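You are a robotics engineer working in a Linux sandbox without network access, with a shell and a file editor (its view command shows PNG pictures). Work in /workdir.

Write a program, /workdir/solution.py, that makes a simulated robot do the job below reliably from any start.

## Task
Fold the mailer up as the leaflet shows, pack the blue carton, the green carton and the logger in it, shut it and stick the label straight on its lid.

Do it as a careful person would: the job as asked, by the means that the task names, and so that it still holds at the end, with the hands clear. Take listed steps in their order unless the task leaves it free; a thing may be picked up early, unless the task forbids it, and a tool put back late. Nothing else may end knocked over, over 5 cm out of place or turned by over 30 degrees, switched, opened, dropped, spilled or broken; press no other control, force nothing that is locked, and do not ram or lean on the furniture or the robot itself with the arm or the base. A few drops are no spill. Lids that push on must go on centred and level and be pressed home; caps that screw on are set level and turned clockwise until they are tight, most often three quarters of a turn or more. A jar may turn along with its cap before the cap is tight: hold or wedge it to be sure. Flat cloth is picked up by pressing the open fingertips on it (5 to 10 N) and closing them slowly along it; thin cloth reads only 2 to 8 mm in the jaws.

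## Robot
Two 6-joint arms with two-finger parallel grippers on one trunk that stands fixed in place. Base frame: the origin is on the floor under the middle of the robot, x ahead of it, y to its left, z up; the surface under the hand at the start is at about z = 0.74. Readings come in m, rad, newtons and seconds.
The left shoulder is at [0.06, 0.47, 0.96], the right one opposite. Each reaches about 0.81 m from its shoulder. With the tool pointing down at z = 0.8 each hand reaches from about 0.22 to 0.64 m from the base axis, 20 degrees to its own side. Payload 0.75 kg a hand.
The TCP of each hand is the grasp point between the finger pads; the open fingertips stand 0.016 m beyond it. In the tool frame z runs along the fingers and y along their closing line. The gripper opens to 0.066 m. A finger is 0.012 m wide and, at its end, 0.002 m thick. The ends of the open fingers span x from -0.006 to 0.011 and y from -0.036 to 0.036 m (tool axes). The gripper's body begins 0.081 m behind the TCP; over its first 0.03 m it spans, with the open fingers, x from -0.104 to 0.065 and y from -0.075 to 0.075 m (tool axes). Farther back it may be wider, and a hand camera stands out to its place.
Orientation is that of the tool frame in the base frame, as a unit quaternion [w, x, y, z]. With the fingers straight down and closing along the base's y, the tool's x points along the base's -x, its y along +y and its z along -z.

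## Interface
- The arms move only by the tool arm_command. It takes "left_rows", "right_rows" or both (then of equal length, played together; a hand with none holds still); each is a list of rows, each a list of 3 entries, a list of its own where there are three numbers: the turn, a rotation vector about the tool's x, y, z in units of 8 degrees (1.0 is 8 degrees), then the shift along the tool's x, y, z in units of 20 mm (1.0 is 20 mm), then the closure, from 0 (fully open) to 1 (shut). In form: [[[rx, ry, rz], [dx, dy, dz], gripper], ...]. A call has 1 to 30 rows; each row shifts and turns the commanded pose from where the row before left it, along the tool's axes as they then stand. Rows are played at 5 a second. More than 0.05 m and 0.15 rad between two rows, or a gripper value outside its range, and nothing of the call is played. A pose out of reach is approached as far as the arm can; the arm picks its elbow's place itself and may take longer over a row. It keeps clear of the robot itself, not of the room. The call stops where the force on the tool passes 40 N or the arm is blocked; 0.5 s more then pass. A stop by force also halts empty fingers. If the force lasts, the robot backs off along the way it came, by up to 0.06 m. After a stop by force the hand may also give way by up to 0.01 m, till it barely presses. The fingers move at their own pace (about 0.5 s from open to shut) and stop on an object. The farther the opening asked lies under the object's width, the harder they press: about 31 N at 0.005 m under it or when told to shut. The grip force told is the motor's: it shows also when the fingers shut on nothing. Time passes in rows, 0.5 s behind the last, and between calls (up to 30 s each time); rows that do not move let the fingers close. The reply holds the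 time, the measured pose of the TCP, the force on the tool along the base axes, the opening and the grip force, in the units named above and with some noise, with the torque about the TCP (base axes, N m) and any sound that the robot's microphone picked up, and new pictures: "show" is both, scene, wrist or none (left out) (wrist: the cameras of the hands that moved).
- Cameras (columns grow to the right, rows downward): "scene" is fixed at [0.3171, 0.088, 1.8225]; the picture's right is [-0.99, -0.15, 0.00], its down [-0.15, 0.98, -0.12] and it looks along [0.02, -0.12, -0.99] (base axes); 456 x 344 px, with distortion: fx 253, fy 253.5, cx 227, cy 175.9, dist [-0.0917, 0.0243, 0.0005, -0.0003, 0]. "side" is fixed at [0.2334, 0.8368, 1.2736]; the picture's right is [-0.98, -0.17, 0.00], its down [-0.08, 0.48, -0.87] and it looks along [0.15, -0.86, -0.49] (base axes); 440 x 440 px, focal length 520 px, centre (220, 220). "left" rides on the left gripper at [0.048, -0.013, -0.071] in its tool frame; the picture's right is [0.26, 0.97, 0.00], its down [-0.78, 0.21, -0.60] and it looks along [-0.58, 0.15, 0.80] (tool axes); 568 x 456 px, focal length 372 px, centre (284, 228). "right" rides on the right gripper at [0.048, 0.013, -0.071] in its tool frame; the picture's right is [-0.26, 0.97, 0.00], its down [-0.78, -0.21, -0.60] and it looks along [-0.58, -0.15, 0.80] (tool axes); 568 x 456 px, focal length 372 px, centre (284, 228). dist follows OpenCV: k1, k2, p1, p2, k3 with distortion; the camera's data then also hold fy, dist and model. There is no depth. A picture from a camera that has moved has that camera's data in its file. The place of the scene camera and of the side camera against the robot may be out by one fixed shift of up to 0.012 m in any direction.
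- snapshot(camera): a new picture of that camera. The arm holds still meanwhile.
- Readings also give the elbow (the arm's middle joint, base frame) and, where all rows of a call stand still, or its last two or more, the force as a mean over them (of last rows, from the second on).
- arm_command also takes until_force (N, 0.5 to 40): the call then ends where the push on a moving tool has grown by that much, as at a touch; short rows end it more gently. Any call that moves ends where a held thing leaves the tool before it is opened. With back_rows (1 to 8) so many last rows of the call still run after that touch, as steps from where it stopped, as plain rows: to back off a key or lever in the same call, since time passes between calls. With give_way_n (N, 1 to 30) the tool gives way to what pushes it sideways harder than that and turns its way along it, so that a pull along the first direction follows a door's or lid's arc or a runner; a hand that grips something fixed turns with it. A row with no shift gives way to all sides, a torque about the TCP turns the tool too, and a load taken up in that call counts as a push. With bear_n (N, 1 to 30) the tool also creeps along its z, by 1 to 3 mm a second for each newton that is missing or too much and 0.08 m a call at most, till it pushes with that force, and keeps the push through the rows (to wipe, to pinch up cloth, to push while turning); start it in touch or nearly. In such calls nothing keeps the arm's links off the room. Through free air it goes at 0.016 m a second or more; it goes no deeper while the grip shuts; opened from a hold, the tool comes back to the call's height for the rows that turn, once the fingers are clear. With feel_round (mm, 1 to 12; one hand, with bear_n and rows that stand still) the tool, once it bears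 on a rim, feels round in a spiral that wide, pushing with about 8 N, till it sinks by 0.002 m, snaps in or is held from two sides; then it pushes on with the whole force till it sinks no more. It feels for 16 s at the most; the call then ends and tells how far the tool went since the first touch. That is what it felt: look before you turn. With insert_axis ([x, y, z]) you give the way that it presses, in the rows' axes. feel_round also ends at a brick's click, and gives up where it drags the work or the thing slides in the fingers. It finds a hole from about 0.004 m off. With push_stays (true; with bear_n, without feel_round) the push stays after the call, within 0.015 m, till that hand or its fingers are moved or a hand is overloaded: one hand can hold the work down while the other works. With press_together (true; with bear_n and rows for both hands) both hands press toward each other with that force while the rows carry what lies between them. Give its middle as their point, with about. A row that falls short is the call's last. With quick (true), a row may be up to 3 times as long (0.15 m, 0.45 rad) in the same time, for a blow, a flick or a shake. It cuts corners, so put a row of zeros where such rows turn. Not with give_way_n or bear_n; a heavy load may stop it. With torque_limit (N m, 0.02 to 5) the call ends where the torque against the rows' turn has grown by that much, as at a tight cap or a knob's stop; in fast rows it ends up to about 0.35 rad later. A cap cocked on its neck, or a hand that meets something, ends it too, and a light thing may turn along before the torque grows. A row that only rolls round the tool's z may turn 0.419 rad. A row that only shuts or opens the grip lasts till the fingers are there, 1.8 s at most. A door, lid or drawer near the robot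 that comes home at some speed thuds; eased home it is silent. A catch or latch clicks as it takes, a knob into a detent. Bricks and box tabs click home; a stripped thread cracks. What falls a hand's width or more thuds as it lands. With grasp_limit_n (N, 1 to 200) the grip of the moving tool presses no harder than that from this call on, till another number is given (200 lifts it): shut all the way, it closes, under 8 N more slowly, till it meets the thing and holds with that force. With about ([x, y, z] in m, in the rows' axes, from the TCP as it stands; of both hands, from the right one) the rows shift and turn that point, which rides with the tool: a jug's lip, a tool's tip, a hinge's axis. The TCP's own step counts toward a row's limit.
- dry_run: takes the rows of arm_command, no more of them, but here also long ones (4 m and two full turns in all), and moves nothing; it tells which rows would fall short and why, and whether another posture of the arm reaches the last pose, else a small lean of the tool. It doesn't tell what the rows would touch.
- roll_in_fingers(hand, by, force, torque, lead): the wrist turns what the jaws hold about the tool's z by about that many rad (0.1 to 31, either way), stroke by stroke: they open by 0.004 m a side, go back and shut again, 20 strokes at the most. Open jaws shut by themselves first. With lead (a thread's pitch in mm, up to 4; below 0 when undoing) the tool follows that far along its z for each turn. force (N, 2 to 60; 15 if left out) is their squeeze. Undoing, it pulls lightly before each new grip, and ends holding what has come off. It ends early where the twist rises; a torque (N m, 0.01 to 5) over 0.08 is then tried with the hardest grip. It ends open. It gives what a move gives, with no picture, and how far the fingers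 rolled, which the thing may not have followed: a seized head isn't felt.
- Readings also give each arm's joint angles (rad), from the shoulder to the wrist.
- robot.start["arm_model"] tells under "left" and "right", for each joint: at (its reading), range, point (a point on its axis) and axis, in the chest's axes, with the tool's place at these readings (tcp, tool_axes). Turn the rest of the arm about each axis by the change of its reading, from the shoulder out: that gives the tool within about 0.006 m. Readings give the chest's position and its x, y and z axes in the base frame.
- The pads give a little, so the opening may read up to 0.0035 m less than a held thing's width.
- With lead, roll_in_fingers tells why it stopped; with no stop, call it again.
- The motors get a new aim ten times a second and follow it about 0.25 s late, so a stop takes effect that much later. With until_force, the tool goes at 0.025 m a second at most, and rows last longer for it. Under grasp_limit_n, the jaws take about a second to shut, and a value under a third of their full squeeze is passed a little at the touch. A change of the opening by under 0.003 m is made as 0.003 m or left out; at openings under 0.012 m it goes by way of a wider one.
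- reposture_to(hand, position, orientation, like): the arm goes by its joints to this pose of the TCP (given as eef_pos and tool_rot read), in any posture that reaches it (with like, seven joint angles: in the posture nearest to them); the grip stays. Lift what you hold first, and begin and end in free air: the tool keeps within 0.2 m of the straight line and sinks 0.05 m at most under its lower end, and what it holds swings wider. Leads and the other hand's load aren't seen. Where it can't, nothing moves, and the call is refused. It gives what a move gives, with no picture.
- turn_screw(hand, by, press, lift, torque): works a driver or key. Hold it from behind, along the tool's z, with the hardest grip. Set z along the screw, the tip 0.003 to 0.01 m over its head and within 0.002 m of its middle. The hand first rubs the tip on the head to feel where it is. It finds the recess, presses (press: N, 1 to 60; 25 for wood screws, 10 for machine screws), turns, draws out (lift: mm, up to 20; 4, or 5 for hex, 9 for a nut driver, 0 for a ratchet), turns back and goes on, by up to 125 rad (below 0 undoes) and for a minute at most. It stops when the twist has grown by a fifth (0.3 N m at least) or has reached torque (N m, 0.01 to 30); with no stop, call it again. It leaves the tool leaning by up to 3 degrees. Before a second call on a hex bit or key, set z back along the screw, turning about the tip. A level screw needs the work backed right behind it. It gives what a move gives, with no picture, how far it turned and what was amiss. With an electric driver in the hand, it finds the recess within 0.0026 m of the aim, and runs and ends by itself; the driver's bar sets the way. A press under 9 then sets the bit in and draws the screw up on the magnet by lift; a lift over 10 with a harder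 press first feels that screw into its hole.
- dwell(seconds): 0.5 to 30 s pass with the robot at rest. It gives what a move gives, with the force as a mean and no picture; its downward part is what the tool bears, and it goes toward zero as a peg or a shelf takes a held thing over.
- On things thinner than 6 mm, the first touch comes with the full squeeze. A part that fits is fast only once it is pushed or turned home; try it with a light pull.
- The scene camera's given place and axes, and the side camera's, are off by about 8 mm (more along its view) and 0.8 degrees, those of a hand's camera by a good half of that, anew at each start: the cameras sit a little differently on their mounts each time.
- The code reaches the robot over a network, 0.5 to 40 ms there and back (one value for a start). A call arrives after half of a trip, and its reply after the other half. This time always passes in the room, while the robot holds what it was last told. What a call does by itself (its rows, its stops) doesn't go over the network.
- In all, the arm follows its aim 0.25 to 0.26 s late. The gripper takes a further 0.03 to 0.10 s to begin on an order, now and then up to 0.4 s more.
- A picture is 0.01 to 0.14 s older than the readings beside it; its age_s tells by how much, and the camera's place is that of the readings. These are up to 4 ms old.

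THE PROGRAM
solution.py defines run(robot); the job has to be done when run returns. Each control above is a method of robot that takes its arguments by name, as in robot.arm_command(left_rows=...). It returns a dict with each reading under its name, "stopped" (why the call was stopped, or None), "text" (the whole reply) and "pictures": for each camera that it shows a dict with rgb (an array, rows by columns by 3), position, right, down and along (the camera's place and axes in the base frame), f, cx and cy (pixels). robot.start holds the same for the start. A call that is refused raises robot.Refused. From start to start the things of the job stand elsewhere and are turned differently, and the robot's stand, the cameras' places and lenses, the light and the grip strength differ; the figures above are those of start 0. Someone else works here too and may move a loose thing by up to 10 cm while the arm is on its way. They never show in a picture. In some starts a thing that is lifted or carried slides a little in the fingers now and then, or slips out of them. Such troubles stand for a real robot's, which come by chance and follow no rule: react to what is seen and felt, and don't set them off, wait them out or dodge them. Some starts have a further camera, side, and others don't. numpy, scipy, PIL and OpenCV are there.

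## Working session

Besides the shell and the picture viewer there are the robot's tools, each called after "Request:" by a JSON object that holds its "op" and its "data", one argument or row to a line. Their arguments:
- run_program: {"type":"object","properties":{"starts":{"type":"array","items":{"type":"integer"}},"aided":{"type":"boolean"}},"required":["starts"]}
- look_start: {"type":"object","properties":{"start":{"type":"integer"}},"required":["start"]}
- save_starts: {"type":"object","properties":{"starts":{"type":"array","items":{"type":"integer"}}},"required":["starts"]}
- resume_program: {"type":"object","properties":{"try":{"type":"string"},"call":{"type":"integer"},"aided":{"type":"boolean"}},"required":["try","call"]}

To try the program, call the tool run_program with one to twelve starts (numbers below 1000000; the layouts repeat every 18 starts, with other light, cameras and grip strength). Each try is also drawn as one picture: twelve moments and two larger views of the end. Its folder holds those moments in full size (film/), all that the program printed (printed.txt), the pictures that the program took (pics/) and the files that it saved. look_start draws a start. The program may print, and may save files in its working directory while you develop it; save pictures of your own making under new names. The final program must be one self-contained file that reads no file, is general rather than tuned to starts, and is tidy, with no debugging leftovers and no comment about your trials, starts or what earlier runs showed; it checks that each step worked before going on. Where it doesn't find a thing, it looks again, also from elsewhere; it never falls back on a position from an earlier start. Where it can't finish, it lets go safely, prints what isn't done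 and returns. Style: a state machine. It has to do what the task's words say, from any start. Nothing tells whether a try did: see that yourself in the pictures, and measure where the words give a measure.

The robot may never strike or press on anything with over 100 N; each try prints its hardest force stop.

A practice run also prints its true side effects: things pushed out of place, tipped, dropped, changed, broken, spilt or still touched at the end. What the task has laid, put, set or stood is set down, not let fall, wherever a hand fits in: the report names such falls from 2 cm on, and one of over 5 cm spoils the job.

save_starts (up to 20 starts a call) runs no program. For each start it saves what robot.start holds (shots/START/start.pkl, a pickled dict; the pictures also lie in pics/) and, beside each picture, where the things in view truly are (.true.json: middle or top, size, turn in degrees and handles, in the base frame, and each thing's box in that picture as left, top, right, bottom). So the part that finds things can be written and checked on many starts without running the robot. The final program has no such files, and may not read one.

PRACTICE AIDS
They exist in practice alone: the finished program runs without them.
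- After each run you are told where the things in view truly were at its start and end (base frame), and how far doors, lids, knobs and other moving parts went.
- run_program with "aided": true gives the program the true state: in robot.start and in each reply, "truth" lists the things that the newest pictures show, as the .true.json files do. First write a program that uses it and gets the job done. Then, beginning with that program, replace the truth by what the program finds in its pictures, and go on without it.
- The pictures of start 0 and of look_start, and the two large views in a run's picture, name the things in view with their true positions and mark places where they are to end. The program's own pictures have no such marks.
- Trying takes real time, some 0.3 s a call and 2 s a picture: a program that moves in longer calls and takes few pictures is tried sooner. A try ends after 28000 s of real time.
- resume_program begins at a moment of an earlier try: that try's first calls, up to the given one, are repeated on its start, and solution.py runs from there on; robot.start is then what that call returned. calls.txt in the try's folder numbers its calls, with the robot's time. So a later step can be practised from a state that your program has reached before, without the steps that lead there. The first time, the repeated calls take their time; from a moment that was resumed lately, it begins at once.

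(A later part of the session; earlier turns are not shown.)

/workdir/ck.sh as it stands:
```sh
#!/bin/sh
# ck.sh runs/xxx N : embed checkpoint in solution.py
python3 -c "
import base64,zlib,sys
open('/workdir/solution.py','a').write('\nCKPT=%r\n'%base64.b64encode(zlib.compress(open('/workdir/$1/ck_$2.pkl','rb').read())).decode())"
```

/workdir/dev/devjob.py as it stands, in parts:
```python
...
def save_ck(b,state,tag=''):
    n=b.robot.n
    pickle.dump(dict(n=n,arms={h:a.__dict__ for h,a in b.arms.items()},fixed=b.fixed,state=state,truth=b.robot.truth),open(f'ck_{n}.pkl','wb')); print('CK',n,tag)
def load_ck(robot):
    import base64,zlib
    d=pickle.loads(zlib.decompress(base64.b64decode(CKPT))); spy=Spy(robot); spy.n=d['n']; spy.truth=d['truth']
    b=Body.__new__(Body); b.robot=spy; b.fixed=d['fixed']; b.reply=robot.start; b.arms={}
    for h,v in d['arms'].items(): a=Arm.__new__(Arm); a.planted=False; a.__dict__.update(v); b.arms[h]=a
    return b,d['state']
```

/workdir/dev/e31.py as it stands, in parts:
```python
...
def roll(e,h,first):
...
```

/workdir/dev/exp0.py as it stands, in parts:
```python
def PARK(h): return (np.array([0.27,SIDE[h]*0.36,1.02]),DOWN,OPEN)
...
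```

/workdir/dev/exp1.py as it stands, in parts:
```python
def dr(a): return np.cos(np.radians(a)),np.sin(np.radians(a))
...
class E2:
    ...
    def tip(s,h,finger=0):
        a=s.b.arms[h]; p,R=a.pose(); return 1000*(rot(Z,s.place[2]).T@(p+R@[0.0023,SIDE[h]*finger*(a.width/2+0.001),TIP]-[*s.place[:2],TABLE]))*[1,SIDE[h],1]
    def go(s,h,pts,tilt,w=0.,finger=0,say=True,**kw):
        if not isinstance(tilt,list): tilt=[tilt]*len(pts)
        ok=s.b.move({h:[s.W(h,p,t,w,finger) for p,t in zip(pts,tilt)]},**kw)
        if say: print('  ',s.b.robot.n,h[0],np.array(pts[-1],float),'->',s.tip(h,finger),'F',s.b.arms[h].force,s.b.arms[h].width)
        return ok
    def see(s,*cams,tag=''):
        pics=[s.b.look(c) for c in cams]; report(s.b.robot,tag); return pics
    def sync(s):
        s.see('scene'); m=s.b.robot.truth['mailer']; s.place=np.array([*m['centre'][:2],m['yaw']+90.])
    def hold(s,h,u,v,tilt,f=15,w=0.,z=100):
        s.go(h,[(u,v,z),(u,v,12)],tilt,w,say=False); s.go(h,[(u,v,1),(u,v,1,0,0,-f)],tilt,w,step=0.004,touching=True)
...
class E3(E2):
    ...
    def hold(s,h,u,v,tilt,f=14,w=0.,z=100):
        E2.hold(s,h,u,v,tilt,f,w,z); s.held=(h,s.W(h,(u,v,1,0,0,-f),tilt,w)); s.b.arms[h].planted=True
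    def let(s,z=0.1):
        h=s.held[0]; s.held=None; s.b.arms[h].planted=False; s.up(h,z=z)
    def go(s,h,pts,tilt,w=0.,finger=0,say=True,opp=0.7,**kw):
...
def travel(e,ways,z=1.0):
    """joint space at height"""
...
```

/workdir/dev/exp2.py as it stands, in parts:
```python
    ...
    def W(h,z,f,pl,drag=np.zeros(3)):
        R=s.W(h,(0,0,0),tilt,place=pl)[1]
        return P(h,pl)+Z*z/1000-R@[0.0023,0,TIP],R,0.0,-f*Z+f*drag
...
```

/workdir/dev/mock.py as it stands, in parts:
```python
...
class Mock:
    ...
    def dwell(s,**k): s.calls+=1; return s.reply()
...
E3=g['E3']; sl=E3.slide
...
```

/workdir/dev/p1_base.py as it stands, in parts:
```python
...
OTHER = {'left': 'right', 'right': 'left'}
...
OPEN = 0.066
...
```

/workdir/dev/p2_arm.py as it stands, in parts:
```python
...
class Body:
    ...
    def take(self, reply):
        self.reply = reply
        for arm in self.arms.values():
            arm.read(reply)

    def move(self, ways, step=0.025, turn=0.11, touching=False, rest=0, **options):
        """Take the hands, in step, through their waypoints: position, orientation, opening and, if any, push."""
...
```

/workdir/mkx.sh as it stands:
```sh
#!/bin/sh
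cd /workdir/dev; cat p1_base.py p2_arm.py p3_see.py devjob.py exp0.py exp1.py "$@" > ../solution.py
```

```bash
cd /workdir; cat dev/p3_see.py; cat dev/chk.py; cat dev/t23.py
```

```text
# ---------------------------------------------------------------- seeing

def camera_pose(picture):
    return np.column_stack([picture['right'], picture['down'], picture['along']]), np.array(picture['position'], float)


def project(picture, pose, points):
    """Pixels of points, for a camera whose axes and place are given in the points' frame."""
    local = (points - pose[1]) @ pose[0]
    depth = np.maximum(local[..., 2], 0.01)
    x, y = local[..., 0] / depth, local[..., 1] / depth
    if 'dist' in picture:
        k1, k2, p1, p2, k3 = picture['dist']
        r = np.minimum(x * x + y * y, 2.0)
        x, y = x * k + 2 * p1 * x * y + p2 * (r + 2 * x * x), y * k + p1 * (r + 2 * y * y) + 2 * p2 * x * y
    return np.stack([picture['f'] * x + picture['cx'], picture.get('fy', picture['f']) * y + picture['cy']], -1) - 0.5


def sample(image, pixels, outside=None):
    shape = pixels.shape[:-1]
    grid = pixels.reshape(-1, shape[-1], 2).astype(np.float32)
    border = dict(borderMode=cv2.BORDER_REPLICATE) if outside is None else dict(borderValue=outside)
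    return cv2.remap(image, grid[..., 0], grid[..., 1], cv2.INTER_LINEAR, **border).reshape(*shape, *image.shape[2:])


def prepare(picture):
    """Add the smoothed colours and the masks of the card and of the table top."""
    smooth = cv2.GaussianBlur(picture['rgb'].astype(np.float32), (0, 0), 0.8)
    r, g, b = cv2.split(smooth)
    greenish = (g - r) / (g + r + 8)
    card = (greenish > 0.14) & (b > 0.5 * g) & (b < 1.15 * g)
    table = (g > 70) & (g > 0.93 * r) & (greenish < 0.14) & (b < 0.85 * g)
    return dict(picture, smooth=smooth, red=r, card=card.astype(np.float32), table=table.astype(np.float32))


def seen_from(place, pose):
    """A camera's pose in the frame of a thing that lies on the table at place = (x, y, yaw)."""
    R = rot(Z, place[2])
    return R.T @ pose[0], R.T @ (pose[1] - [place[0], place[1], TABLE])


def nudged(pose, shift, degrees):
    return from_rotvec(np.radians(degrees)) @ pose[0], pose[1] + shift


def silhouette(picture, pose, angles, names):
    """Outline points of the named panels that should show against the background, with pixels and normals."""
    poses = panel_poses(angles)
    height, width = picture['red'].shape
    mask = np.zeros((height, width), np.uint8)
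    for name, (R, t) in poses.items():
        outline = BLANK[name][3] @ R.T + t
        if ((outline - pose[1]) @ pose[0][:, 2]).min() > 0.012:
            cv2.fillPoly(mask, [np.round(project(picture, pose, outline) * 8).astype(np.int32)], 1, shift=3)
    found, pixels, normals = [], [], []
    for name in names:
        R, t = poses[name]
        flat, direction = SAMPLES[name]
        points = flat @ R.T + t
        pixel = project(picture, pose, points)
        along, outward, upward = (project(picture, pose, points + 1e-4 * d @ R.T) - pixel
                                  for d in (direction, np.cross(direction, Z), Z))
        normal = along[:, ::-1] * [-1, 1] / (np.linalg.norm(along, axis=1, keepdims=True) + 1e-12)
        normal *= np.sign((normal * outward).sum(1, keepdims=True))
        flat = flat + Z * CARD / 2 * np.sign((normal * upward).sum(1, keepdims=True))
        pixel = project(picture, pose, flat @ R.T + t)
        keep = (pixel > 3).all(1) & (pixel < [width - 4, height - 4]).all(1)
        keep &= (points - pose[1]) @ pose[0][:, 2] > 0.03
        keep &= sample(mask, pixel[:, None] + normal[:, None] * np.array([[2.5], [5], [9]])).max(1) == 0
        found.append((name, flat[keep]))
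        pixels.append(pixel[keep])
        normals.append(normal[keep])
    return found, np.vstack(pixels), np.vstack(normals)


def find_edges(picture, pixels, normals, reach):
    """Distance along each normal to the step from card to table, and whether there is one."""
    offsets = np.arange(-reach - 8, reach + 8.1, 0.5)
    lines = pixels[:, None] + normals[:, None] * offsets[:, None]
    red, card, table = (sample(picture[key], lines) for key in ('red', 'card', 'table'))
    k = np.arange(16, len(offsets) - 16)
    rise = (red[:, k + 2] - red[:, k - 2]) / (red[:, k + 2] + red[:, k - 2] + 200)
    inside = np.maximum.reduce([card[:, k - 6], card[:, k - 11], card[:, k - 16]]) > 0.5
    score = rise * (inside & (table[:, k + 6] > 0.5) & (rise > 0.03)) * (1 - 0.5 * (offsets[k] / (reach + 1)) ** 2)
    i, j = np.arange(len(pixels)), np.clip(score.argmax(1), 1, len(k) - 2)
    a, b, c = rise[i, j - 1], rise[i, j], rise[i, j + 1]
    return offsets[k][j] + 0.5 * np.clip(0.5 * (a - c) / np.minimum(a - 2 * b + c, -1e-6), -1, 1), score[i, j] > 0


def fit_outline(pictures, model, size, reaches, names=tuple(BLANK), extra=None, x=None):
    """Fit the mailer's outline to the pictures.

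    model(x) gives the cameras' poses in the mailer's frame and the crease angles; x is in units of its
    own expected spread. Returns x, its covariance and the number of matching edge points in each picture.
    """
    x = np.zeros(size) if x is None else x
    for reach in reaches:
        poses, angles = model(x)
        matches = []
        for picture, pose in zip(pictures, poses):
            found, pixels, normals = silhouette(picture, pose, angles, names)
            shift, good = find_edges(picture, pixels, normals, reach) if len(pixels) else (np.zeros(0), np.zeros(0, bool))
            matches.append((found, (pixels + normals * shift[:, None])[good], normals[good], good))

        def misfit(x):
            poses, angles = model(x)
            panels = panel_poses(angles)
            out = []
            for picture, pose, (found, targets, normals, good) in zip(pictures, poses, matches):
                points = np.vstack([flat @ panels[name][0].T + panels[name][1] for name, flat in found])[good]
                out.append(((project(picture, pose, points) - targets) * normals).sum(1))
            return np.concatenate(out + ([extra(x)] if extra else []))

        r = misfit(x)
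        J = np.stack([(misfit(x + 1e-3 * e) - r) / 1e-3 for e in np.eye(size)], 1)
        step = np.zeros(size)
        for scale in (reach, reach / 2, reach / 3, reach / 4):
            weight = 1 / (1 + ((r + J @ step) / scale) ** 2) ** 2 / max(2.0, reach / 2) ** 2
            H = J.T @ (J * weight[:, None]) + np.eye(size)
            step = -np.linalg.solve(H, J.T @ (weight * r) + x)
        x = x + step
    parts = np.split(np.abs(r + J @ step) < 1.5, np.cumsum([len(match[1]) for match in matches]))
    return x, np.linalg.inv(H), [int(part.sum()) for part in parts[:len(pictures)]]


def find_flat_blank(picture):
    """Place of the flat blank in a picture from above, and the share of it that shows."""
    step = 0.004
    xs, ys = np.arange(-0.1, 0.8, step), np.arange(-0.55, 0.55, step)
    pixels = project(picture, picture['pose'], np.stack(np.meshgrid(xs, ys, [TABLE + CARD], indexing='ij'), -1)[:, :, 0])
    evidence = sample(picture['card'] - picture['table'], pixels, 0)
    best = (-np.inf, None, 0)
    for yaw in range(-60, 61, 3):
        shape = np.zeros((141, 141), np.uint8)
        for panel in BLANK.values():
            cv2.fillPoly(shape, [np.round(((panel[3] @ rot(Z, yaw).T)[:, 1::-1] / step + 70) * 8).astype(np.int32)], 1, shift=3)
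        score = cv2.matchTemplate(evidence, (2.0 * shape - cv2.dilate(shape, np.ones((11, 11)))).astype(np.float32), cv2.TM_CCORR)
        i, j = np.unravel_index(score.argmax(), score.shape)
        if score[i, j] > best[0]:
            best = (score[i, j], np.array([xs[i + 70], ys[j + 70], yaw]), (evidence[i:i + 141, j:j + 141][shape > 0] > 0).mean())
    return best[1], best[2]


def align_camera(picture, place):
    """Pose of an uncalibrated camera in the frame of the flat blank, and the number of edge points that match."""
    pose = seen_from(place, picture['pose'])
    found, _, normals = silhouette(picture, pose, {}, tuple(BLANK))
    if len(normals) < 20:
        return pose, 0
    points = np.vstack([flat for _, flat in found])
    turns = np.stack(np.meshgrid(*[np.arange(-6, 6.1, 1.0)] * 2, np.arange(-6, 6.1, 2.0)), -1).reshape(-1, 3) @ pose[0].T
    pixels = np.array([project(picture, nudged(pose, 0, turn), points) for turn in turns])
    evidence = picture['card'] - picture['table']
    score = sum(sample(evidence, pixels - d * normals, 0) - sample(evidence, pixels + d * normals, 0) for d in (4, 9))
    pose = nudged(pose, 0, turns[score.sum(1).argmax()])
    x, _, counts = fit_outline([picture], lambda x: ([nudged(pose, x[:3] * 0.015, x[3:] * 3)], {}), 6, (20, 14, 9, 5, 3))
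    return nudged(pose, x[:3] * 0.015, x[3:] * 3), counts[0]


def fingertip_outline():
    points, directions = [], []
    for s in (-1, 1):
        a, b, c, d = np.array([mm(7.5, 34, 16), mm(-2.9, 34, 16), mm(-13.5, 36.9, -14), mm(13.2, 49.6, -14)]) * [1, s, 1]
        for start, end, count in ((d, a + mm(0, s * 1.2, 0), 14), (a, b, 8), (b, c, 14)):
            points.append(start + (end - start) * np.linspace(0.12, 0.88, count)[:, None])
            directions.append(np.tile((end - start) * s, (count, 1)))
    return np.vstack(points), np.vstack(directions)


def find_fingertips(arm, pictures):
    """The open fingers stay dark in all pictures: their outline tells how the camera sits on the hand."""
    picture = pictures[0]
    bright = np.max([p['smooth'][..., 1] for p in pictures], 0)
    R, p = arm.mount
    points, directions = fingertip_outline()

    def outline(shift):
        pixels = project(picture, (R, p + shift), points)
        along = project(picture, (R, p + shift), points + 1e-3 * directions) - pixels
        return pixels, along[:, ::-1] * [-1, 1] / np.linalg.norm(along, axis=1, keepdims=True)

    shifts = np.stack(np.meshgrid(*[np.arange(-0.0165, 0.017, 0.0015)] * 3), -1).reshape(-1, 3)
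    pixels, normals = project(picture, (R, p), points - shifts[:, None]), outline(0)[1]
    level = np.log(bright + 30)
    shift = shifts[np.clip(sample(level, pixels + 4 * normals) - sample(level, pixels - 4 * normals), -0.4, 0.4).mean(1).argmax()]
    for reach in (10, 6, 3):
        pixels, normals = outline(shift)
        offsets = np.arange(-reach, reach + 0.1, 0.25)
        lines = pixels[:, None] + normals[:, None] * offsets[:, None]
        rise = sample(bright, lines + normals[:, None]) - sample(bright, lines - normals[:, None])
        targets, normals = pixels + normals * offsets[rise.argmax(1)][:, None], normals * (rise.max(1, keepdims=True) > 10)
        shift = least_squares(lambda s: ((outline(s)[0] - targets) * normals).sum(1), shift, loss='soft_l1', x_scale=0.001).x
    return shift, lambda mount: ((project(picture, mount, points) - targets) * normals).sum(1)


def calibrate(body, pictures, place):
    """Joint offsets, camera mounts and the blank's place, from pictures of the flat blank."""
    aligned = [(picture, *align_camera(picture, place)) for picture in pictures]
    aligned = [(picture, pose) for picture, pose, count in aligned if count > 60]
    if any(sum(picture['name'] == hand for picture, _ in aligned) < 3 for hand in HANDS):
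        return None
    tips = {hand: find_fingertips(body.arms[hand], [p for p in pictures if p['name'] == hand]) for hand in HANDS}
    joint_spread = np.radians([1.2, 0.6, 0.6, 2.5, 1.5, 2.0])

    def unpack(x):
        arms = {}
        for hand, part in zip(HANDS, (x[3:15], x[15:27])):
            arms[hand] = (part[:6] * joint_spread, nudged(body.arms[hand].mount, part[6:9] * 0.006, part[9:] * 0.4))
        return place + x[:3] * [0.02, 0.02, 3], arms

    def misfit(x):
        where, arms = unpack(x)
        out = [x] + [tips[hand][1](arms[hand][1]) / 2 for hand in HANDS]
        for picture, seen in aligned:
            if picture['name'] in HANDS:
                offset, mount = arms[picture['name']]
                p, R = body.arms[picture['name']].chain(picture['q'] + offset)[:2]
                pose, spread = seen_from(where, (R @ mount[0], p + R @ mount[1])), (0.001, 0.001, 0.004)
            else:
                pose, spread = seen_from(where, picture['pose']), (0.01, 0.01, 0.02)
            turn = seen[0] @ pose[0].T
            out += [(pose[1] - turn.T @ seen[1]) / spread[0] / 1.5, (pose[1] - seen[1]) / spread[1] / 1.5, to_rotvec(turn) / spread[2]]
        return np.concatenate(out)

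    x = np.zeros(27)
    x[9:12], x[21:24] = (tips[hand][0] / 0.006 for hand in HANDS)
    x = least_squares(misfit, x, max_nfev=10).x
    where, arms = unpack(least_squares(misfit, x, loss='soft_l1', max_nfev=20).x)
    for hand in HANDS:
        body.arms[hand].offset, body.arms[hand].mount = arms[hand]
    for picture, _ in aligned:
        if picture['name'] not in HANDS:
            def model(x):
                return [seen_from(where, nudged(picture['pose'], x[:3] * 0.008, x[3:] * 0.8))], {}
            x = fit_outline([picture], model, 6, (10, 6, 4, 3, 3))[0]
            body.fixed[picture['name']] = nudged(picture['pose'], x[:3] * 0.008, x[3:] * 0.8)
    return where


def fit_mailer(pictures, place, angles, free=(), reaches=(14, 9, 5, 3, 3), names=tuple(BLANK), spread=(0.008, 0.008, 3), slack=10.0):
    """Refine the mailer's place and the free crease angles; also their spreads and the matching edge points."""
    count = len(free)

    def unpack(x):
        return place + x[:3] * spread, {**angles, **{name: angles.get(name, 0.0) + slack * d for name, d in zip(free, x[3:])}}

    def model(x):
        where, folded = unpack(x)
        return [seen_from(where, nudged(picture['pose'], part[:3] * 0.001, part[3:] * (0.25 if picture['name'] in HANDS else 0.03)))
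                for picture, part in zip(pictures, x[3 + count:].reshape(-1, 6))], folded

    x, covariance, counts = fit_outline(pictures, model, 3 + count + 6 * len(pictures), reaches, names)
    return (*unpack(x), dict(zip(free, slack * np.sqrt(np.diag(covariance)[3:]))), counts)


"""dev: clearance checker. poses in the mailer frame."""
import pickle
from scipy.spatial import ConvexHull
exec(open('/workdir/dev/p1_base.py').read()+open('/workdir/dev/p2_arm.py').read())
np.set_printoptions(linewidth=200,suppress=True,precision=1)
START=pickle.load(open('/workdir/shots/17/start.pkl','rb'))
ARMS={h:Arm(START,h) for h in HANDS}
def boxp(x0,x1,y0,y1,z0,z1): return np.array([[x,y,z] for x in(x0,x1) for y in(y0,y1) for z in(z0,z1)],float)
def parts(w):
    h=w*500; P={}
    for s in(-1,1):
        P['f%+d'%s]=np.vstack([boxp(-3,7.5,h+0.5,h+2.5,16,16),boxp(-13.5,13.2,h+3,h+16,-14,-14),boxp(-26,20,h+6,h+32,-50,-50),boxp(-30,20,h+6,h+42,-81,-81)])*[1,s,1]
    P['body']=boxp(-35,20,-75,75,-135,-81); P['d405']=boxp(-108,-35,-25,25,-135,-84); P['cam']=boxp(20,65,-28,28,-111,-71); P['wrist']=boxp(-35,35,-35,35,-230,-135)
    return {k:v/1000 for k,v in P.items()}
def surf(V,step=0.006):
    H=ConvexHull(V); out=[]
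    for a,b,c in V[H.simplices]:
        n=max(2,int(max(np.linalg.norm(a-b),np.linalg.norm(a-c),np.linalg.norm(b-c))/step)+1)
        out+=[a+(b-a)*i/n+(c-a)*j/n for i in range(n+1) for j in range(n+1-i)]
    return np.array(out)
GRID={}
for n,p in BLANK.items():
    o=p[3]; g=np.stack(np.meshgrid(np.arange(o[:,0].min(),o[:,0].max(),.003),np.arange(o[:,1].min(),o[:,1].max(),.003)),-1).reshape(-1,2)
    g=[q for q in g if cv2.pointPolygonTest((o[:,:2]*1000).astype(np.float32),tuple(q*1000),False)>0]
    g=np.vstack([np.c_[g,np.full(len(g),CARD/2)],outline_samples(o,0.0015)[0]]); GRID[n]=np.vstack([g+Z*CARD/2,g-Z*CARD/2])
def short(n): return n.replace('right ','R').replace('left ','L').replace('front ear','fear').replace('back ear','bear')
def both(**k): return {s+' '+n.replace('fear','front ear').replace('bear','back ear'):v for n,v in k.items() for s in HANDS}
def check(hand,W,angles,place=(0.365,0.02,0),other=None,lim=8,tag='',extra={}):
    p,R,w=W[:3]; M=rot(Z,place[2]); o=np.array([*place[:2],TABLE]); out=[]
    pl,Rl=M.T@(p-o),M.T@R; poses=panel_poses(angles)
    obs={n:(GRID[n]@poses[n][0].T+poses[n][1],GRID[n]) for n in BLANK}
    if other is not None:
        P=np.vstack([surf(V) for V in parts(other[2]).values()]); P=(P@other[1].T+other[0]-o)@M; obs['HAND']=(P,P)
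    for n,P in extra.items(): obs[n]=(P,P)
    hulls={k:ConvexHull(V).equations for k,V in parts(w).items()}
    for n,(P,flat) in obs.items():
        L=(P-pl)@Rl; best=(1e9,)
        for k,E in hulls.items():
            d=(L@E[:,:3].T+E[:,3]).max(1); i=d.argmin()
            if d[i]<best[0]: best=(d[i],k,i)
        d,k,i=best
        if d*1000<(lim if n!='HAND' else 25): out.append(f"{short(n)}:{d*1000:.0f}[{k} z{L[i,2]*1000:.0f} @{flat[i,0]*1000:.0f},{flat[i,1]*1000:.0f}]")
    V=np.vstack([V for k,V in parts(w).items() if k[0]!='f'])@R.T+p
    low=(V[:,2].min()-TABLE)*1000; S=np.vstack([surf(V,0.02) for V in parts(w).values()])@R.T+p
    pl=np.maximum(S[:,0]-0.19,S[:,2]-0.84).min()*1000
    a=ARMS[hand]; sols=[a.solve(p,R,np.array([a.at[0]*0+ (1 if hand=='left' else 1)*0.8,0.0,1.2,0,1.0,r])) for r in (-2,-0.7,0.7,2)]
    a.q,miss=min(sols,key=lambda s:(s[1]>1e-3)*100*(1+s[1])+10*(s[0][4]<0)+abs(s[0][3]))
    wr=a.chain(a.q)[2]; reach=np.linalg.norm(wr[4]-wr[1])
    print(tag,hand[0],'reach %.3f'%reach,'MISS %.0f'%(miss*1000) if miss>1e-3 else '','q',np.round(a.q[3:],1),'low %.0f'%low if low<90 else '','plate %.0f'%pl if pl<30 else '',' '.join(out))
def grip(hand,place,tip,tilt,opening=0.0,finger=0):
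    S=np.diag([1.0,SIDE[hand],1.0]); M=rot(Z,place[2])
    R=M@S@rot(Y,-(tilt[3] if len(tilt)>3 else 0))@rot(X,-tilt[0])@rot(Y,-tilt[1])@DOWN@rot(Z,tilt[2])@S
    return np.array([*place[:2],TABLE])+M@S@mm(*tip)-R@[0.0023,SIDE[hand]*finger*(opening/2+0.001),TIP],R,opening
def dr(a): return np.cos(np.radians(a)),np.sin(np.radians(a))
exec(open('/workdir/dev/chk.py').read()); exec(open('/workdir/dev/e31.py').read())
pl=(0.41,0.02,0); h='left'
for t,v,e in ((74,99,79),(88,88,96)):
    p,T,w=earpress(t,t,0,v=v); H=grip('right',pl,p[:3],T,w)
    check('right',H,{'front':t,'back':t,'lid':1,'tuck':15,**both(fear=e,bear=e,outer=50,top=7)},pl,lim=15)
for b in (60,80,100,120,150,175):
        t,T,w,f=over(b); A={'front':88,'back':88,'tuck':15,**both(fear=90,bear=90),h+' outer':90,h+' top':min(b,90),h+' inner':max(b-90,0)}
        check(h,grip(h,pl,t[:3],T,w,f),A,pl,H,tag='%d w%.0f'%(b,w*1000),lim=12)
H=grip('right',pl,(-10,45,2),(0,3,-90),0.04); check('right',H,{'front':75,'back':75,**both(fear=80,bear=80,outer=50,top=7)},pl,lim=15)
t,T,w,f=lift(96); check(h,grip(h,pl,t[:3],T,w,f),{'front':75,'back':75},pl,H)
```

```bash
cd /workdir; cat > dev/e33.py <<'EOF'
def lift1(a,F):
    c,s=dr(a); V=np.interp(a,(0,6),(0,1.4))
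    return (-6,95.8+114.8*c+1.4*s,np.interp(a,(0,10),(-1.5,-2))+114.8*s,0,-F*c-V*s,-F*s+V*c),(3,0,0),OPEN,1
def lift2(a):
    R=np.interp(a,(0,20,60,90),(107,106,98,95)); c,s=dr(a); H=np.interp(a,(20,50),(2,0)); V=np.interp(a,(0,10),(0,1.4))
    return (-6,95.8+R*c+1.4*s,R*s,0,-H*c-V*s,-H*s+V*c),(np.interp(a,(20,70),(32,22)),np.interp(a,(20,70),(0,10)),0),np.interp(a,(50,90),(OPEN,0.035)),1
def sweep(e,h,f,L,look=True,step=0.006,**k):
    P=[f(a) for a in L]; e.go(h,[p[0] for p in P],[p[1] for p in P],[p[2] for p in P],P[0][3],touching=True,step=step,opp=0.7,say=look,**k)
    if look: e.see(h)
def raise_side(e,h,F):
    b=e.b; o=OTHER[h]; HT=(0,3,-90); T=(3,0,0); u=-6
    e.travel({o:e.W(o,(-10,45,110),HT,0.04),h:e.W(h,(u,217,90),T,OPEN,1)})
    e.hold(o,-10,45,HT,18,0.04); e.sync()
    e.go(h,[(u,216,10)],T,OPEN,1,say=False)
    e.go(h,[(u,216,0),(u,216,-1,0,0,-3)],T,OPEN,1,step=0.002,touching=True); z0=e.tip(h,1)[2]
    e.go(h,[(u,216,z0,0,0,-2),(u,211,z0,0,-3,-2),(u,211,z0,0,-F,-1)],T,OPEN,1,step=0.002,touching=True,rest=1); e.see(h)
    sweep(e,h,lambda a:lift1(a,F),[2,5,10,17,24,30]); b.take(b.robot.dwell(seconds=2)); e.see(h)
    sweep(e,h,lambda a:lift1(a,0),[30,22,14],False); e.go(h,[(u,225,20),(u,222,5)],[T,(32,0,0)],OPEN,1); e.see(h)
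    for L in ([2,8,14,20,30],[40,50,60],[70,80,90,96]): sweep(e,h,lift2,L)
    b.take(b.robot.dwell(seconds=5))
    e.go(h,[(u,130,88),(u,170,70),(u,190,75),(u,235,85),(u,235,140)],(22,10,0),0.035,1,step=0.012,say=False); e.let(); e.see(h)
def run(robot):
    b,place=load_ck(robot); e=E3(b,place); e.sync()
    raise_side(e,'right',10); raise_side(e,'left',10); e.sync(); save_ck(b,e.place)
EOF
./mkx.sh exp2.py e33.py && ./ck.sh runs/054_start17 230 && python3 dev/mock.py
```

```text
mock ok 52 calls 296 rows
```

Request:
{"op": "resume_program", "data": {
  "try": "054_start17",
  "call": 230,
  "aided": true
}}

```text
start 17: the program ran to its end; ended at 452 s after 52 calls; force stops 1, the hardest at 40 N; side effects: none; picture: runs/055_start17/film.png
truly, at the start (base frame, m): mailer middle [0.34, 0.048, 0.741], turned -90.0 degrees; blue carton middle [0.439, 0.474, 0.763], turned -26.0 degrees; mailer inside top [0.344, 0.048, 0.743], turned -90.0 degrees; green carton middle [0.406, 0.407, 0.758], turned -26.0 degrees; logger middle [0.374, 0.342, 0.757], turned -26.0 degrees; label middle [0.359, -0.316, 0.815], turned -83.0 degrees; mailer front wall middle [0.258, 0.048, 0.741], turned to -0.0 degrees (shut 90.0, open 0.0); mailer right front ear middle [0.26, -0.068, 0.741], turned to -0.0 degrees (shut 90.0, open 0.0); mailer right outer wall middle [0.34, -0.075, 0.741], turned to -0.0 degrees (shut 90.0, open 0.0); mailer right wall top middle [0.34, -0.106, 0.741], turned to 0.0 degrees (shut 90.0, open 0.0); mailer back wall middle [0.421, 0.049, 0.741], turned to -0.0 degrees (shut 90.0, open 0.0); mailer right inner wall middle [0.34, -0.136, 0.741], turned to 0.0 degrees (shut 90.0, open 0.0); mailer right back ear middle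 [0.42, -0.067, 0.741], turned to 0.0 degrees (shut 90.0, open 0.0); mailer left front ear middle [0.259, 0.164, 0.741], turned to -0.0 degrees (shut 90.0, open 0.0); mailer left outer wall middle [0.339, 0.172, 0.741], turned to -0.0 degrees (shut 90.0, open 0.0); mailer left wall top middle [0.339, 0.203, 0.741], turned to 0.0 degrees (shut 90.0, open 0.0)
truly, at the end (base frame, m): mailer middle [0.415, 0.021, 0.741], turned -90.0 degrees; blue carton middle [0.439, 0.474, 0.763], turned -26.0 degrees; mailer inside top [0.419, 0.021, 0.743], turned -90.0 degrees; green carton middle [0.406, 0.407, 0.758], turned -26.0 degrees; logger middle [0.374, 0.342, 0.757], turned -26.0 degrees; label middle [0.359, -0.316, 0.815], turned -83.0 degrees; mailer right front ear middle [0.377, -0.077, 0.773], turned to 77.4 degrees (shut 90.0, open 0.0); mailer lid middle [0.502, 0.021, 0.844], turned to 0.2 degrees (shut 90.0, open 0.0); mailer right back ear middle [0.455, -0.076, 0.774], turned to 78.8 degrees (shut 90.0, open 0.0); mailer front wall middle [0.354, 0.021, 0.768], turned to 75.1 degrees (shut 90.0, open 0.0); mailer right lid wing middle [0.503, -0.083, 0.844], turned to 0.3 degrees (shut 90.0, open 0.0); mailer left inner wall middle [0.414, 0.175, 0.808], turned to 10.1 degrees (shut 90.0, open 0.0); mailer back wall middle [0.477, 0.021, 0.768], turned to 71.8 degrees (shut 90.0, open 0.0); mailer tuck flap middle [0.52, 0.021, 0.917], turned to 14.5 degrees (shut 90.0, open 0.0); mailer right outer wall middle [0.415, -0.103, 0.742], turned to 0.1 degrees (shut 90.0, open 0.0); mailer left wall top middle [0.414, 0.159, 0.782], turned to 5.3 degrees (shut 90.0, open 0.0)
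truly, parts that move: mailer front wall turns from 90 (shut) to 0 (open) degrees: -0 at the start, -0 to 76.3 on the way, 75.1 at the end; mailer right front ear turns from 90 (shut) to 0 (open) degrees: -0 at the start, -0 to 77.5 on the way, 77.4 at the end; mailer right outer wall turns from 90 (shut) to 0 (open) degrees: -0 at the start, -0 to 0.2 on the way, 0.1 at the end; mailer right wall top turns from 90 (shut) to 0 (open) degrees: 0 at the start, -0.4 to 4.7 on the way, 4.7 at the end; mailer back wall turns from 90 (shut) to 0 (open) degrees: -0 at the start, -0 to 71.9 on the way, 71.8 at the end; mailer right inner wall turns from 90 (shut) to 0 (open) degrees: 0 at the start, 0 to 0.7 on the way, 0.7 at the end; mailer right back ear turns from 90 (shut) to 0 (open) degrees: 0 at the start, 0 to 78.9 on the way, 78.8 at the end; mailer left front ear turns from 90 (shut) to 0 (open) degrees: -0 at the start, -0 to 87.7 on the way, 87.7 at the end
ear=77 | [0.414, 0.021, 0.741] 1.0 tilt 0
   251 r [-6.  87.3 94.5  0.  -1.4 -0.1] -> [-10.7  86.5  92.9] F [-6.  -7.8  0.5] w34.9 | H [-10.   46.1   1.1] [-2.7  3.9 24.3]
[252]  back=72 front=76 Lbear=79 Lfear=81 Rbear=79 Rfear=77 | [0.414, 0.021, 0.741] 1.0 tilt 0
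[256]  back=72 front=76 Lbear=79 Lfear=81 Rbear=79 Rfear=77 tuck=14 | [0.414, 0.021, 0.741] 1.0 tilt 0
   259 r [-10.  45.   1.   0.   0. -18.] -> [-11.9  43.3   2.2] F [ 6.4  8.1 26.6] w40.6
[260]  back=72 front=76 Lfear=81 Rbear=79 Rfear=77 Rtop=5 | [0.414, 0.021, 0.741] 1.0 tilt 0
   262 l [ -6. 216.  -1.   0.   0.  -3.] -> [ -6.2 216.5  -1.6] F [-2.2  1.3  9.3] w66.0 | H [-13.6  44.2   2.2] [ 4.3  7.6 27. ]
   263 l [ -6.  211.   -1.6   0.  -10.   -1. ] -> [ -4.1 210.   -1.3] F [-0.9 10.1 -4.9] w66.0 | H [-12.9  44.2   2.8] [ 4.2 -0.8 28.4]
[264]  back=72 front=76 Lbear=79 Lfear=81 Rbear=79 Rfear=77 | [0.414, 0.021, 0.741] 0.0 tilt 0
   265 l [ -6.  195.9  55.4   0.   -9.4  -3.8] -> [-13.9 175.9  55.8] F [ 0.6  0.8 -5.7] w66.0 | H [-13.   43.9   2.8] [ 0.7 -4.  26.7]
[266]  back=72 front=76 Lbear=79 Lfear=81 Linner=8 Ltop=3 Rbear=79 Rfear=77 | [0.414, 0.021, 0.741] 0.0 tilt 0
[268]  back=72 front=76 Lbear=79 Lfear=81 Linner=8 Ltop=3 Rbear=79 Rfear=77 | [0.414, 0.021, 0.741] 0.0 tilt 0
   270 l [ -6. 222.   5.] -> [ -5.3 222.5   4.5] F [ 0.9 -0.8  3.3] w66.0 | H [-13.3  44.3   2.6] [ 4.6  7.1 27. ]
[271]  back=72 front=76 Lbear=79 Lfear=81 Linner=8 Ltop=3 Rbear=79 Rfear=77 Rtop=5 | [0.414, 0.021, 0.741] 0.0 tilt 0
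   272 l [ -6.  186.6  52.    0.   -1.9   0.5] -> [ -5.4 184.6  52.6] F [ 1.6  0.4 -6.6] w66.0 | H [-13.4  44.5   2.6] [-0.2 -1.9 26.6]
[273]  back=72 front=76 Lbear=79 Lfear=81 Linner=18 Louter=19 Ltop=12 Rbear=79 Rfear=77 | [0.414, 0.021, 0.741] 0.0 tilt 0
   274 l [ -6.  146.   84.9   0.   -1.2   0.7] -> [ -4.8 145.6  87.6] F [-0.1  0.8 -4.4] w58.3 | H [-13.4  44.4   2.6] [ 8.2 10.3 27.7]
[275]  back=72 front=76 Lfear=81 Linner=22 Louter=45 Ltop=15 Rbear=79 Rfear=77 | [0.414, 0.021, 0.741] 0.0 tilt 0
   276 l [-6.  87.3 94.5  0.  -1.4 -0.1] -> [-4.9 86.6 96.3] F [-6.2  6.7  0.9] w34.9 | H [-13.4  44.4   2.6] [-2.1 -2.5 28. ]
[277]  back=72 front=75 Lfear=87 Linner=20 Louter=83 Ltop=13 Rbear=79 Rfear=77 | [0.414, 0.02, 0.741] 0.0 tilt 0
[281]  back=72 front=75 Lfear=88 Linner=10 Louter=84 Ltop=5 Rbear=79 Rfear=77 Rinner=1 Rtop=5 tuck=14 | [0.415, 0.021, 0.741] 0.0 tilt 0
[282]  back=72 front=75 Linner=10 Ltop=5 Rbear=79 Rfear=77 tuck=14 | [0.415, 0.021, 0.741] 0.0 tilt 0
CK 282
```

```bash
cd /workdir; head -32 runs/055_start17/printed.txt; ls runs/055_start17/pics | head -30
```

```text
[231]  Lbear=79 Lfear=81 Rbear=79 Rfear=77 | [0.413, 0.02, 0.742] 0.0 tilt 0
   234 l [-10.  45.   1.   0.   0. -18.] -> [-10.4  45.6   1.2] F [ 2.8 -2.3 25.4] w39.8
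[235]  back=72 front=76 Lbear=79 Lfear=81 Rbear=79 Rfear=77 | [0.413, 0.02, 0.741] 0.0 tilt 0
   237 r [ -6. 216.  -1.   0.   0.  -3.] -> [ -7.1 215.8  -2.4] F [3.9 3.2 8. ] w66.0 | H [-10.4  45.7   1.2] [ 2.3 -2.8 24.8]
   238 r [ -6.  211.   -2.4   0.  -10.   -1. ] -> [ -2.6 209.4  -1.4] F [ -0.3 -10.4  -3.4] w66.0 | H [-10.1  46.3   1.2] [-3.3 10.4 26.7]
[239]  back=72 front=76 Lbear=79 Lfear=81 Rbear=79 Rfear=77 | [0.414, 0.021, 0.741] 1.0 tilt 0
   240 r [ -6.  195.9  55.4   0.   -9.4  -3.8] -> [-16.2 174.9  55. ] F [-0.3 -0.5 -6. ] w66.0 | H [-9.9 46.   1.3] [ 0.1  7.4 27.4]
[241]  back=72 front=76 Lbear=79 Lfear=81 Rbear=79 Rfear=77 Rinner=1 Rtop=5 | [0.414, 0.021, 0.741] 1.0 tilt 0
[243]  back=72 front=76 Lbear=79 Lfear=81 Rbear=79 Rfear=77 Rinner=1 Rtop=5 | [0.414, 0.021, 0.741] 1.0 tilt 0
   245 r [ -6. 222.   5.] -> [ -6.4 204.2  20.1] F [ 1.9  5.9 26.2] w64.3 | H [-9.8 46.   0.9] [ 4.6 -5.1 24.8]
[246]  back=72 front=76 Lbear=79 Lfear=81 Rbear=79 Rfear=77 Rinner=1 Rtop=5 | [0.414, 0.021, 0.741] 1.0 tilt 0
   > 247 stopped in row 5 (right hand): the force on the tool passed its limit at 40 N (the readings are from after the stop); the commanded pose is now the measured one
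   247 r [ -6.  186.6  52.    0.   -1.9   0.5] -> [ -1.2 201.7  19.6] F [1.5 2.3 1.6] w65.8 | H [-10.   45.7   1.3] [ 3.1 -4.3  2.1]
CUT
[248]  back=72 front=76 Lbear=79 Lfear=81 Rbear=79 Rfear=77 Rinner=1 Rtop=5 | [0.414, 0.021, 0.741] 1.0 tilt 0
   249 r [ -6.  146.   84.9   0.   -1.2   0.7] -> [ -9.6 144.5  83.3] F [-6.1 -6.2  1.5] w58.0 | H [-10.   46.1   1.2] [-3.9  5.2 25.2]
[250]  back=72 front=76 Lbear=79 Lfear=81 Rbear=79 Rfear=77 | [0.414, 0.021, 0.741] 1.0 tilt 0
   251 r [-6.  87.3 94.5  0.  -1.4 -0.1] -> [-10.7  86.5  92.9] F [-6.  -7.8  0.5] w34.9 | H [-10.   46.1   1.1] [-2.7  3.9 24.3]
[252]  back=72 front=76 Lbear=79 Lfear=81 Rbear=79 Rfear=77 | [0.414, 0.021, 0.741] 1.0 tilt 0
[256]  back=72 front=76 Lbear=79 Lfear=81 Rbear=79 Rfear=77 tuck=14 | [0.414, 0.021, 0.741] 1.0 tilt 0
   259 r [-10.  45.   1.   0.   0. -18.] -> [-11.9  43.3   2.2] F [ 6.4  8.1 26.6] w40.6
[260]  back=72 front=76 Lfear=81 Rbear=79 Rfear=77 Rtop=5 | [0.414, 0.021, 0.741] 1.0 tilt 0
   262 l [ -6. 216.  -1.   0.   0.  -3.] -> [ -6.2 216.5  -1.6] F [-2.2  1.3  9.3] w66.0 | H [-13.6  44.2   2.2] [ 4.3  7.6 27. ]
   263 l [ -6.  211.   -1.6   0.  -10.   -1. ] -> [ -4.1 210.   -1.3] F [-0.9 10.1 -4.9] w66.0 | H [-12.9  44.2   2.8] [ 4.2 -0.8 28.4]
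[264]  back=72 front=76 Lbear=79 Lfear=81 Rbear=79 Rfear=77 | [0.414, 0.021, 0.741] 0.0 tilt 0
   265 l [ -6.  195.9  55.4   0.   -9.4  -3.8] -> [-13.9 175.9  55.8] F [ 0.6  0.8 -5.7] w66.0 | H [-13.   43.9   2.8] [ 0.7 -4.  26.7]
[266]  back=72 front=76 Lbear=79 Lfear=81 Linner=8 Ltop=3 Rbear=79 Rfear=77 | [0.414, 0.021, 0.741] 0.0 tilt 0
[268]  back=72 front=76 Lbear=79 Lfear=81 Linner=8 Ltop=3 Rbear=79 Rfear=77 | [0.414, 0.021, 0.741] 0.0 tilt 0
   270 l [ -6. 222.   5.] -> [ -5.3 222.5   4.5] F [ 0.9 -0.8  3.3] w66.0 | H [-13.3  44.3   2.6] [ 4.6  7.1 27. ]
[271]  back=72 front=76 Lbear=79 Lfear=81 Linner=8 Ltop=3 Rbear=79 Rfear=77 Rtop=5 | [0.414, 0.021, 0.741] 0.0 tilt 0
   272 l [ -6.  186.6  52.    0.   -1.9   0.5] -> [ -5.4 184.6  52.6] F [ 1.6  0.4 -6.6] w66.0 | H [-13.4  44.5   2.6] [-0.2 -1.9 26.6]
[273]  back=72 front=76 Lbear=79 Lfear=81 Linner=18 Louter=19 Ltop=12 Rbear=79 Rfear=77 | [0.414, 0.021, 0.741] 0.0 tilt 0
281_scene.json
281_scene.png
282_scene.json
282_scene.png
286_scene.json
286_scene.png
290_right.json
290_right.png
292_right.json
292_right.png
294_right.json
294_right.png
297_right.json
297_right.png
299_right.json
299_right.png
302_right.json
302_right.png
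304_right.json
304_right.png
308_right.json
308_right.png
313_scene.json
313_scene.png
317_left.json
317_left.png
319_left.json
319_left.png
321_left.json
321_left.png
```

```bash
cd /workdir
cat > dev/e34.py <<'EOF'
def drag(e,h,goal,th):
    b=e.b; goal=np.array(goal,float); start=e.place.copy(); T=(0,90-th,90); c,s=dr(th)
    def W(r,w,pl,dz=0): return e.W(h,(-54-r*c,45,1.4+r*s+dz),T,w,place=pl)
    e.travel({h:W(90,0.035,start)})
    b.move({h:[W(22,0.035,start)]},step=0.012); b.move({h:[W(22,0.0,start)]},touching=True,rest=3); print('pinch',b.arms[h].width,b.arms[h].force); e.see('scene')
    b.move({h:[W(22,0.0,start+(goal-start)*t,1.5) for t in (0,0.25,0.5,0.75,1)]},step=0.01,rest=2); print(b.arms[h].force); e.see('scene')
    b.move({h:[W(22,0.0,goal),W(22,0.035,goal)]},touching=True,rest=2); b.move({h:[W(100,0.035,goal)]}); e.sync()
def lift2(a):
    R=np.interp(a,(0,20,60,90),(107,106,98,95)); c,s=dr(a); H=np.interp(a,(20,50),(2,0)); V=np.interp(a,(0,10),(0,1.4))
    return (-6,95.8+R*c+1.4*s,R*s,0,-H*c-V*s,-H*s+V*c),(np.interp(a,(20,70),(32,22)),np.interp(a,(20,70),(0,10)),0),np.interp(a,(50,90),(OPEN,0.035)),1
def raise_side(e,h):
    b=e.b; o=OTHER[h]; HT=(0,3,-90); T=(32,0,0); u=-6
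    e.travel({o:e.W(o,(-10,45,110),HT,0.04),h:e.W(h,(u,217,90),T,OPEN,1)})
    e.hold(o,-10,45,HT,16,0.04); e.sync()
    e.go(h,[(u,218,10)],T,OPEN,1,say=False)
    e.go(h,[(u,218,0),(u,218,-1,0,0,-3)],T,OPEN,1,step=0.002,touching=True); z0=e.tip(h,1)[2]
    e.go(h,[(u,218,z0+0.5),(u,206,z0+0.5,0,-2,0)],T,OPEN,1,step=0.003,touching=True); e.see(h)
    for L in ([4,8,14,20,30],[40,50,60],[70,80,90,96]): sweep(e,h,lift2,L)
    b.take(b.robot.dwell(seconds=5))
    e.go(h,[(u,130,88),(u,170,70),(u,190,75),(u,235,85),(u,235,140)],(22,10,0),0.035,1,step=0.012,say=False); e.let(); e.see(h)
def run(robot):
    b,place=load_ck(robot); e=E3(b,place); e.sync()
    e.travel({'left':PARK('left')})
    drag(e,'right',(0.41,0.085,0),76)
    raise_side(e,'right'); e.travel({'left':PARK('left')}); drag(e,'right',(0.41,0.03,0),76); save_ck(b,e.place)
    roll(e,'left',True); roll(e,'right',False)
EOF
./mkx.sh exp2.py e31.py e34.py && ./ck.sh runs/055_start17 282 && python3 dev/mock.py
```

```text
mock ok 97 calls 511 rows
```

Request:
{"op": "resume_program", "data": {
  "try": "055_start17",
  "call": 282,
  "aided": true
}}

```text
start 17: the program ran to its end; ended at 596 s after 97 calls; force stops 1, the hardest at 40 N; side effects: none; picture: runs/056_start17/film.png
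truly, at the start (base frame, m): mailer middle [0.34, 0.048, 0.741], turned -90.0 degrees; blue carton middle [0.439, 0.474, 0.763], turned -26.0 degrees; mailer inside top [0.344, 0.048, 0.743], turned -90.0 degrees; green carton middle [0.406, 0.407, 0.758], turned -26.0 degrees; logger middle [0.374, 0.342, 0.757], turned -26.0 degrees; label middle [0.359, -0.316, 0.815], turned -83.0 degrees; mailer front wall middle [0.258, 0.048, 0.741], turned to -0.0 degrees (shut 90.0, open 0.0); mailer right front ear middle [0.26, -0.068, 0.741], turned to -0.0 degrees (shut 90.0, open 0.0); mailer right outer wall middle [0.34, -0.075, 0.741], turned to -0.0 degrees (shut 90.0, open 0.0); mailer right wall top middle [0.34, -0.106, 0.741], turned to 0.0 degrees (shut 90.0, open 0.0); mailer back wall middle [0.421, 0.049, 0.741], turned to -0.0 degrees (shut 90.0, open 0.0); mailer right inner wall middle [0.34, -0.136, 0.741], turned to 0.0 degrees (shut 90.0, open 0.0); mailer right back ear middle [0.42, -0.067, 0.741], turned to 0.0 degrees (shut 90.0, open 0.0); mailer left front ear middle [0.259, 0.164, 0.741], turned to -0.0 degrees (shut 90.0, open 0.0); mailer left outer wall middle [0.339, 0.172, 0.741], turned to -0.0 degrees (shut 90.0, open 0.0); mailer left wall top middle [0.339, 0.203, 0.741], turned to 0.0 degrees (shut 90.0, open 0.0)
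truly, at the end (base frame, m): mailer middle [0.408, 0.034, 0.741], turned -88.0 degrees; blue carton middle [0.439, 0.474, 0.763], turned -26.0 degrees; mailer inside top [0.412, 0.034, 0.743], turned -88.0 degrees; green carton middle [0.406, 0.407, 0.758], turned -26.0 degrees; logger middle [0.374, 0.342, 0.757], turned -26.0 degrees; label middle [0.359, -0.316, 0.815], turned -83.0 degrees; mailer right inner wall middle [0.411, -0.075, 0.807], turned to 63.7 degrees (shut 90.0, open 0.0); mailer left inner wall middle [0.404, 0.151, 0.805], turned to 41.6 degrees (shut 90.0, open 0.0); mailer right front ear middle [0.373, -0.065, 0.772], turned to 77.5 degrees (shut 90.0, open 0.0); mailer right wall top middle [0.412, -0.096, 0.788], turned to 29.8 degrees (shut 90.0, open 0.0); mailer left front ear middle [0.367, 0.129, 0.772], turned to 81.1 degrees (shut 90.0, open 0.0); mailer left lid wing middle [0.485, 0.141, 0.846], turned to 0.3 degrees (shut 90.0, open 0.0); mailer right outer wall middle [0.411, -0.079, 0.763], turned to 51.7 degrees (shut 90.0, open 0.0); mailer left back ear middle [0.442, 0.132, 0.772], turned to 79.1 degrees (shut 90.0, open 0.0); mailer lid middle [0.488, 0.037, 0.846], turned to -1.3 degrees (shut 90.0, open 0.0); mailer left wall top middle [0.403, 0.17, 0.782], turned to 50.8 degrees (shut 90.0, open 0.0)
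truly, parts that move: mailer front wall turns from 90 (shut) to 0 (open) degrees: -0 at the start, -0 to 86.9 on the way, 76.2 at the end; mailer right front ear turns from 90 (shut) to 0 (open) degrees: -0 at the start, -0 to 100.5 on the way, 77.5 at the end; mailer right outer wall turns from 90 (shut) to 0 (open) degrees: -0 at the start, -0 to 91.4 on the way, 51.7 at the end; mailer right wall top turns from 90 (shut) to 0 (open) degrees: 0 at the start, -0.3 to 61.9 on the way, 29.8 at the end; mailer back wall turns from 90 (shut) to 0 (open) degrees: -0 at the start, -0 to 86.1 on the way, 76.3 at the end; mailer right inner wall turns from 90 (shut) to 0 (open) degrees: 0 at the start, 0 to 110.5 on the way, 63.7 at the end; mailer right back ear turns from 90 (shut) to 0 (open) degrees: 0 at the start, 0 to 105.2 on the way, 89.2 at the end; mailer left front ear turns from 90 (shut) to 0 (open) degrees: -0 at the start, -0 to 90 on the way, 81.1 at the end
 0.  -18. ] -> [-14.1  88.6  24.2] F [ 1.6 -3.5 28. ] w18.7 | H [ 3.  90.8 44.7] [ 5.7  3.2 12.2]
[351]  Lbear=89 Lfear=89 Linner=73 Louter=89 Ltop=90 Rbear=95 Rfear=90 Rinner=3 Router=46 Rtop=7 | [0.41, 0.031, 0.741] 1.0 tilt 0
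[356]  front=77 Lbear=79 Lfear=81 Linner=42 Louter=50 Ltop=51 Rbear=93 Rfear=89 Rinner=3 Rwing=-2 Router=46 Rtop=7 | [0.407, 0.034, 0.741] 2.0 tilt 0
[357]  front=77 Lbear=79 Lfear=81 Linner=42 Louter=50 Ltop=51 Rinner=3 Rwing=-2 Rtop=7 | [0.407, 0.034, 0.741] 2.0 tilt 0
CK 357 
   360 l [-10.  52.   1.   0.   0. -16.] -> [-9.2 53.4  1.1] F [ 2.9 -3.1 21.8] w40.0
   362 r [-16. 125.  94.   0.  -2.   0.] -> [-18.3 122.2  94.4] F [-7.  -6.1  1.2] w51.7 | H [-9.3 53.4  1.1] [-0.1  1.5 23.2]
[363]  back=76 front=74 Lbear=79 Lfear=81 Linner=42 Louter=42 Ltop=51 lid=-1 Rfear=83 Rinner=5 Router=70 Rtop=10 | [0.408, 0.034, 0.741] 2.0 tilt 0
   364 r [-16.   53.8  66.5   0.   -1.5  -3. ] -> [-19.5  53.6  63.5] F [-4.7 -8.   5.3] w48.8 | H [-9.3 53.4  1.1] [ 0.5  0.1 20.9]
[365]  front=74 Lbear=79 Lfear=81 Linner=42 Louter=42 Rbear=100 Rfear=100 Rinner=24 Router=91 Rtop=62 | [0.408, 0.034, 0.741] 2.0 tilt 0
   366 r [-16.   56.   39.6   0.   -0.4  -2.6] -> [-19.2  55.8  36.7] F [-5.  -6.6  4.9] w41.1 | H [-9.2 53.6  1.1] [ 3.1 -3.  22.4]
[367]  front=74 Lbear=79 Lfear=81 Linner=42 Louter=42 Rbear=96 Rfear=96 Rinner=79 Router=91 Rtop=52 | [0.408, 0.034, 0.741] 2.0 tilt 0
   368 r [-16.   80.7  21.6   0.    0.   -3.5] -> [-18.7  69.4  30.2] F [3.3 6.4 6. ] w24.3 | H [-9.1 53.7  1. ] [ 4.3 -2.1 22.7]
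[369]  front=75 Lbear=79 Lfear=81 Linner=42 Louter=42 Rbear=91 Rfear=91 Rinner=107 Router=90 Rtop=44 | [0.408, 0.034, 0.741] 2.0 tilt 0
   370 r [-16.   92.4  22.    0.    0.   -3. ] -> [-19.   83.2  30.4] F [ 4.3 11.3 -0.1] w24.8 | H [-9.2 53.6  1.1] [ 2.  -3.3 23.4]
[371]  front=75 Lbear=79 Lfear=81 Linner=42 Louter=42 Rbear=89 Rfear=89 Rinner=109 Router=89 Rtop=42 | [0.408, 0.034, 0.741] 2.0 tilt 0
   372 r [-16.   92.4  19.    0.    0.  -18. ] -> [-19.4  83.4  28.5] F [-1.8 -2.2 28. ] w22.9 | H [-9.2 53.6  1. ] [ 2.3 -2.9 21.3]
[373]  front=76 Lbear=79 Lfear=81 Linner=42 Louter=42 Rbear=89 Rfear=89 Rinner=110 Router=89 Rtop=44 | [0.408, 0.034, 0.741] 2.0 tilt 0
[378]  back=76 front=76 Lbear=79 Lfear=81 Linner=42 Louter=42 Ltop=51 lid=-1 Rbear=89 Rfear=78 Rinner=64 Router=52 Rtop=30 | [0.408, 0.034, 0.741] 2.0 tilt 0
[379]  Lbear=79 Lfear=81 Linner=42 Ltop=51 lid=-1 Rfear=78 Rinner=64 Router=52 Rtop=30 | [0.408, 0.034, 0.741] 2.0 tilt 0
CK 379
```

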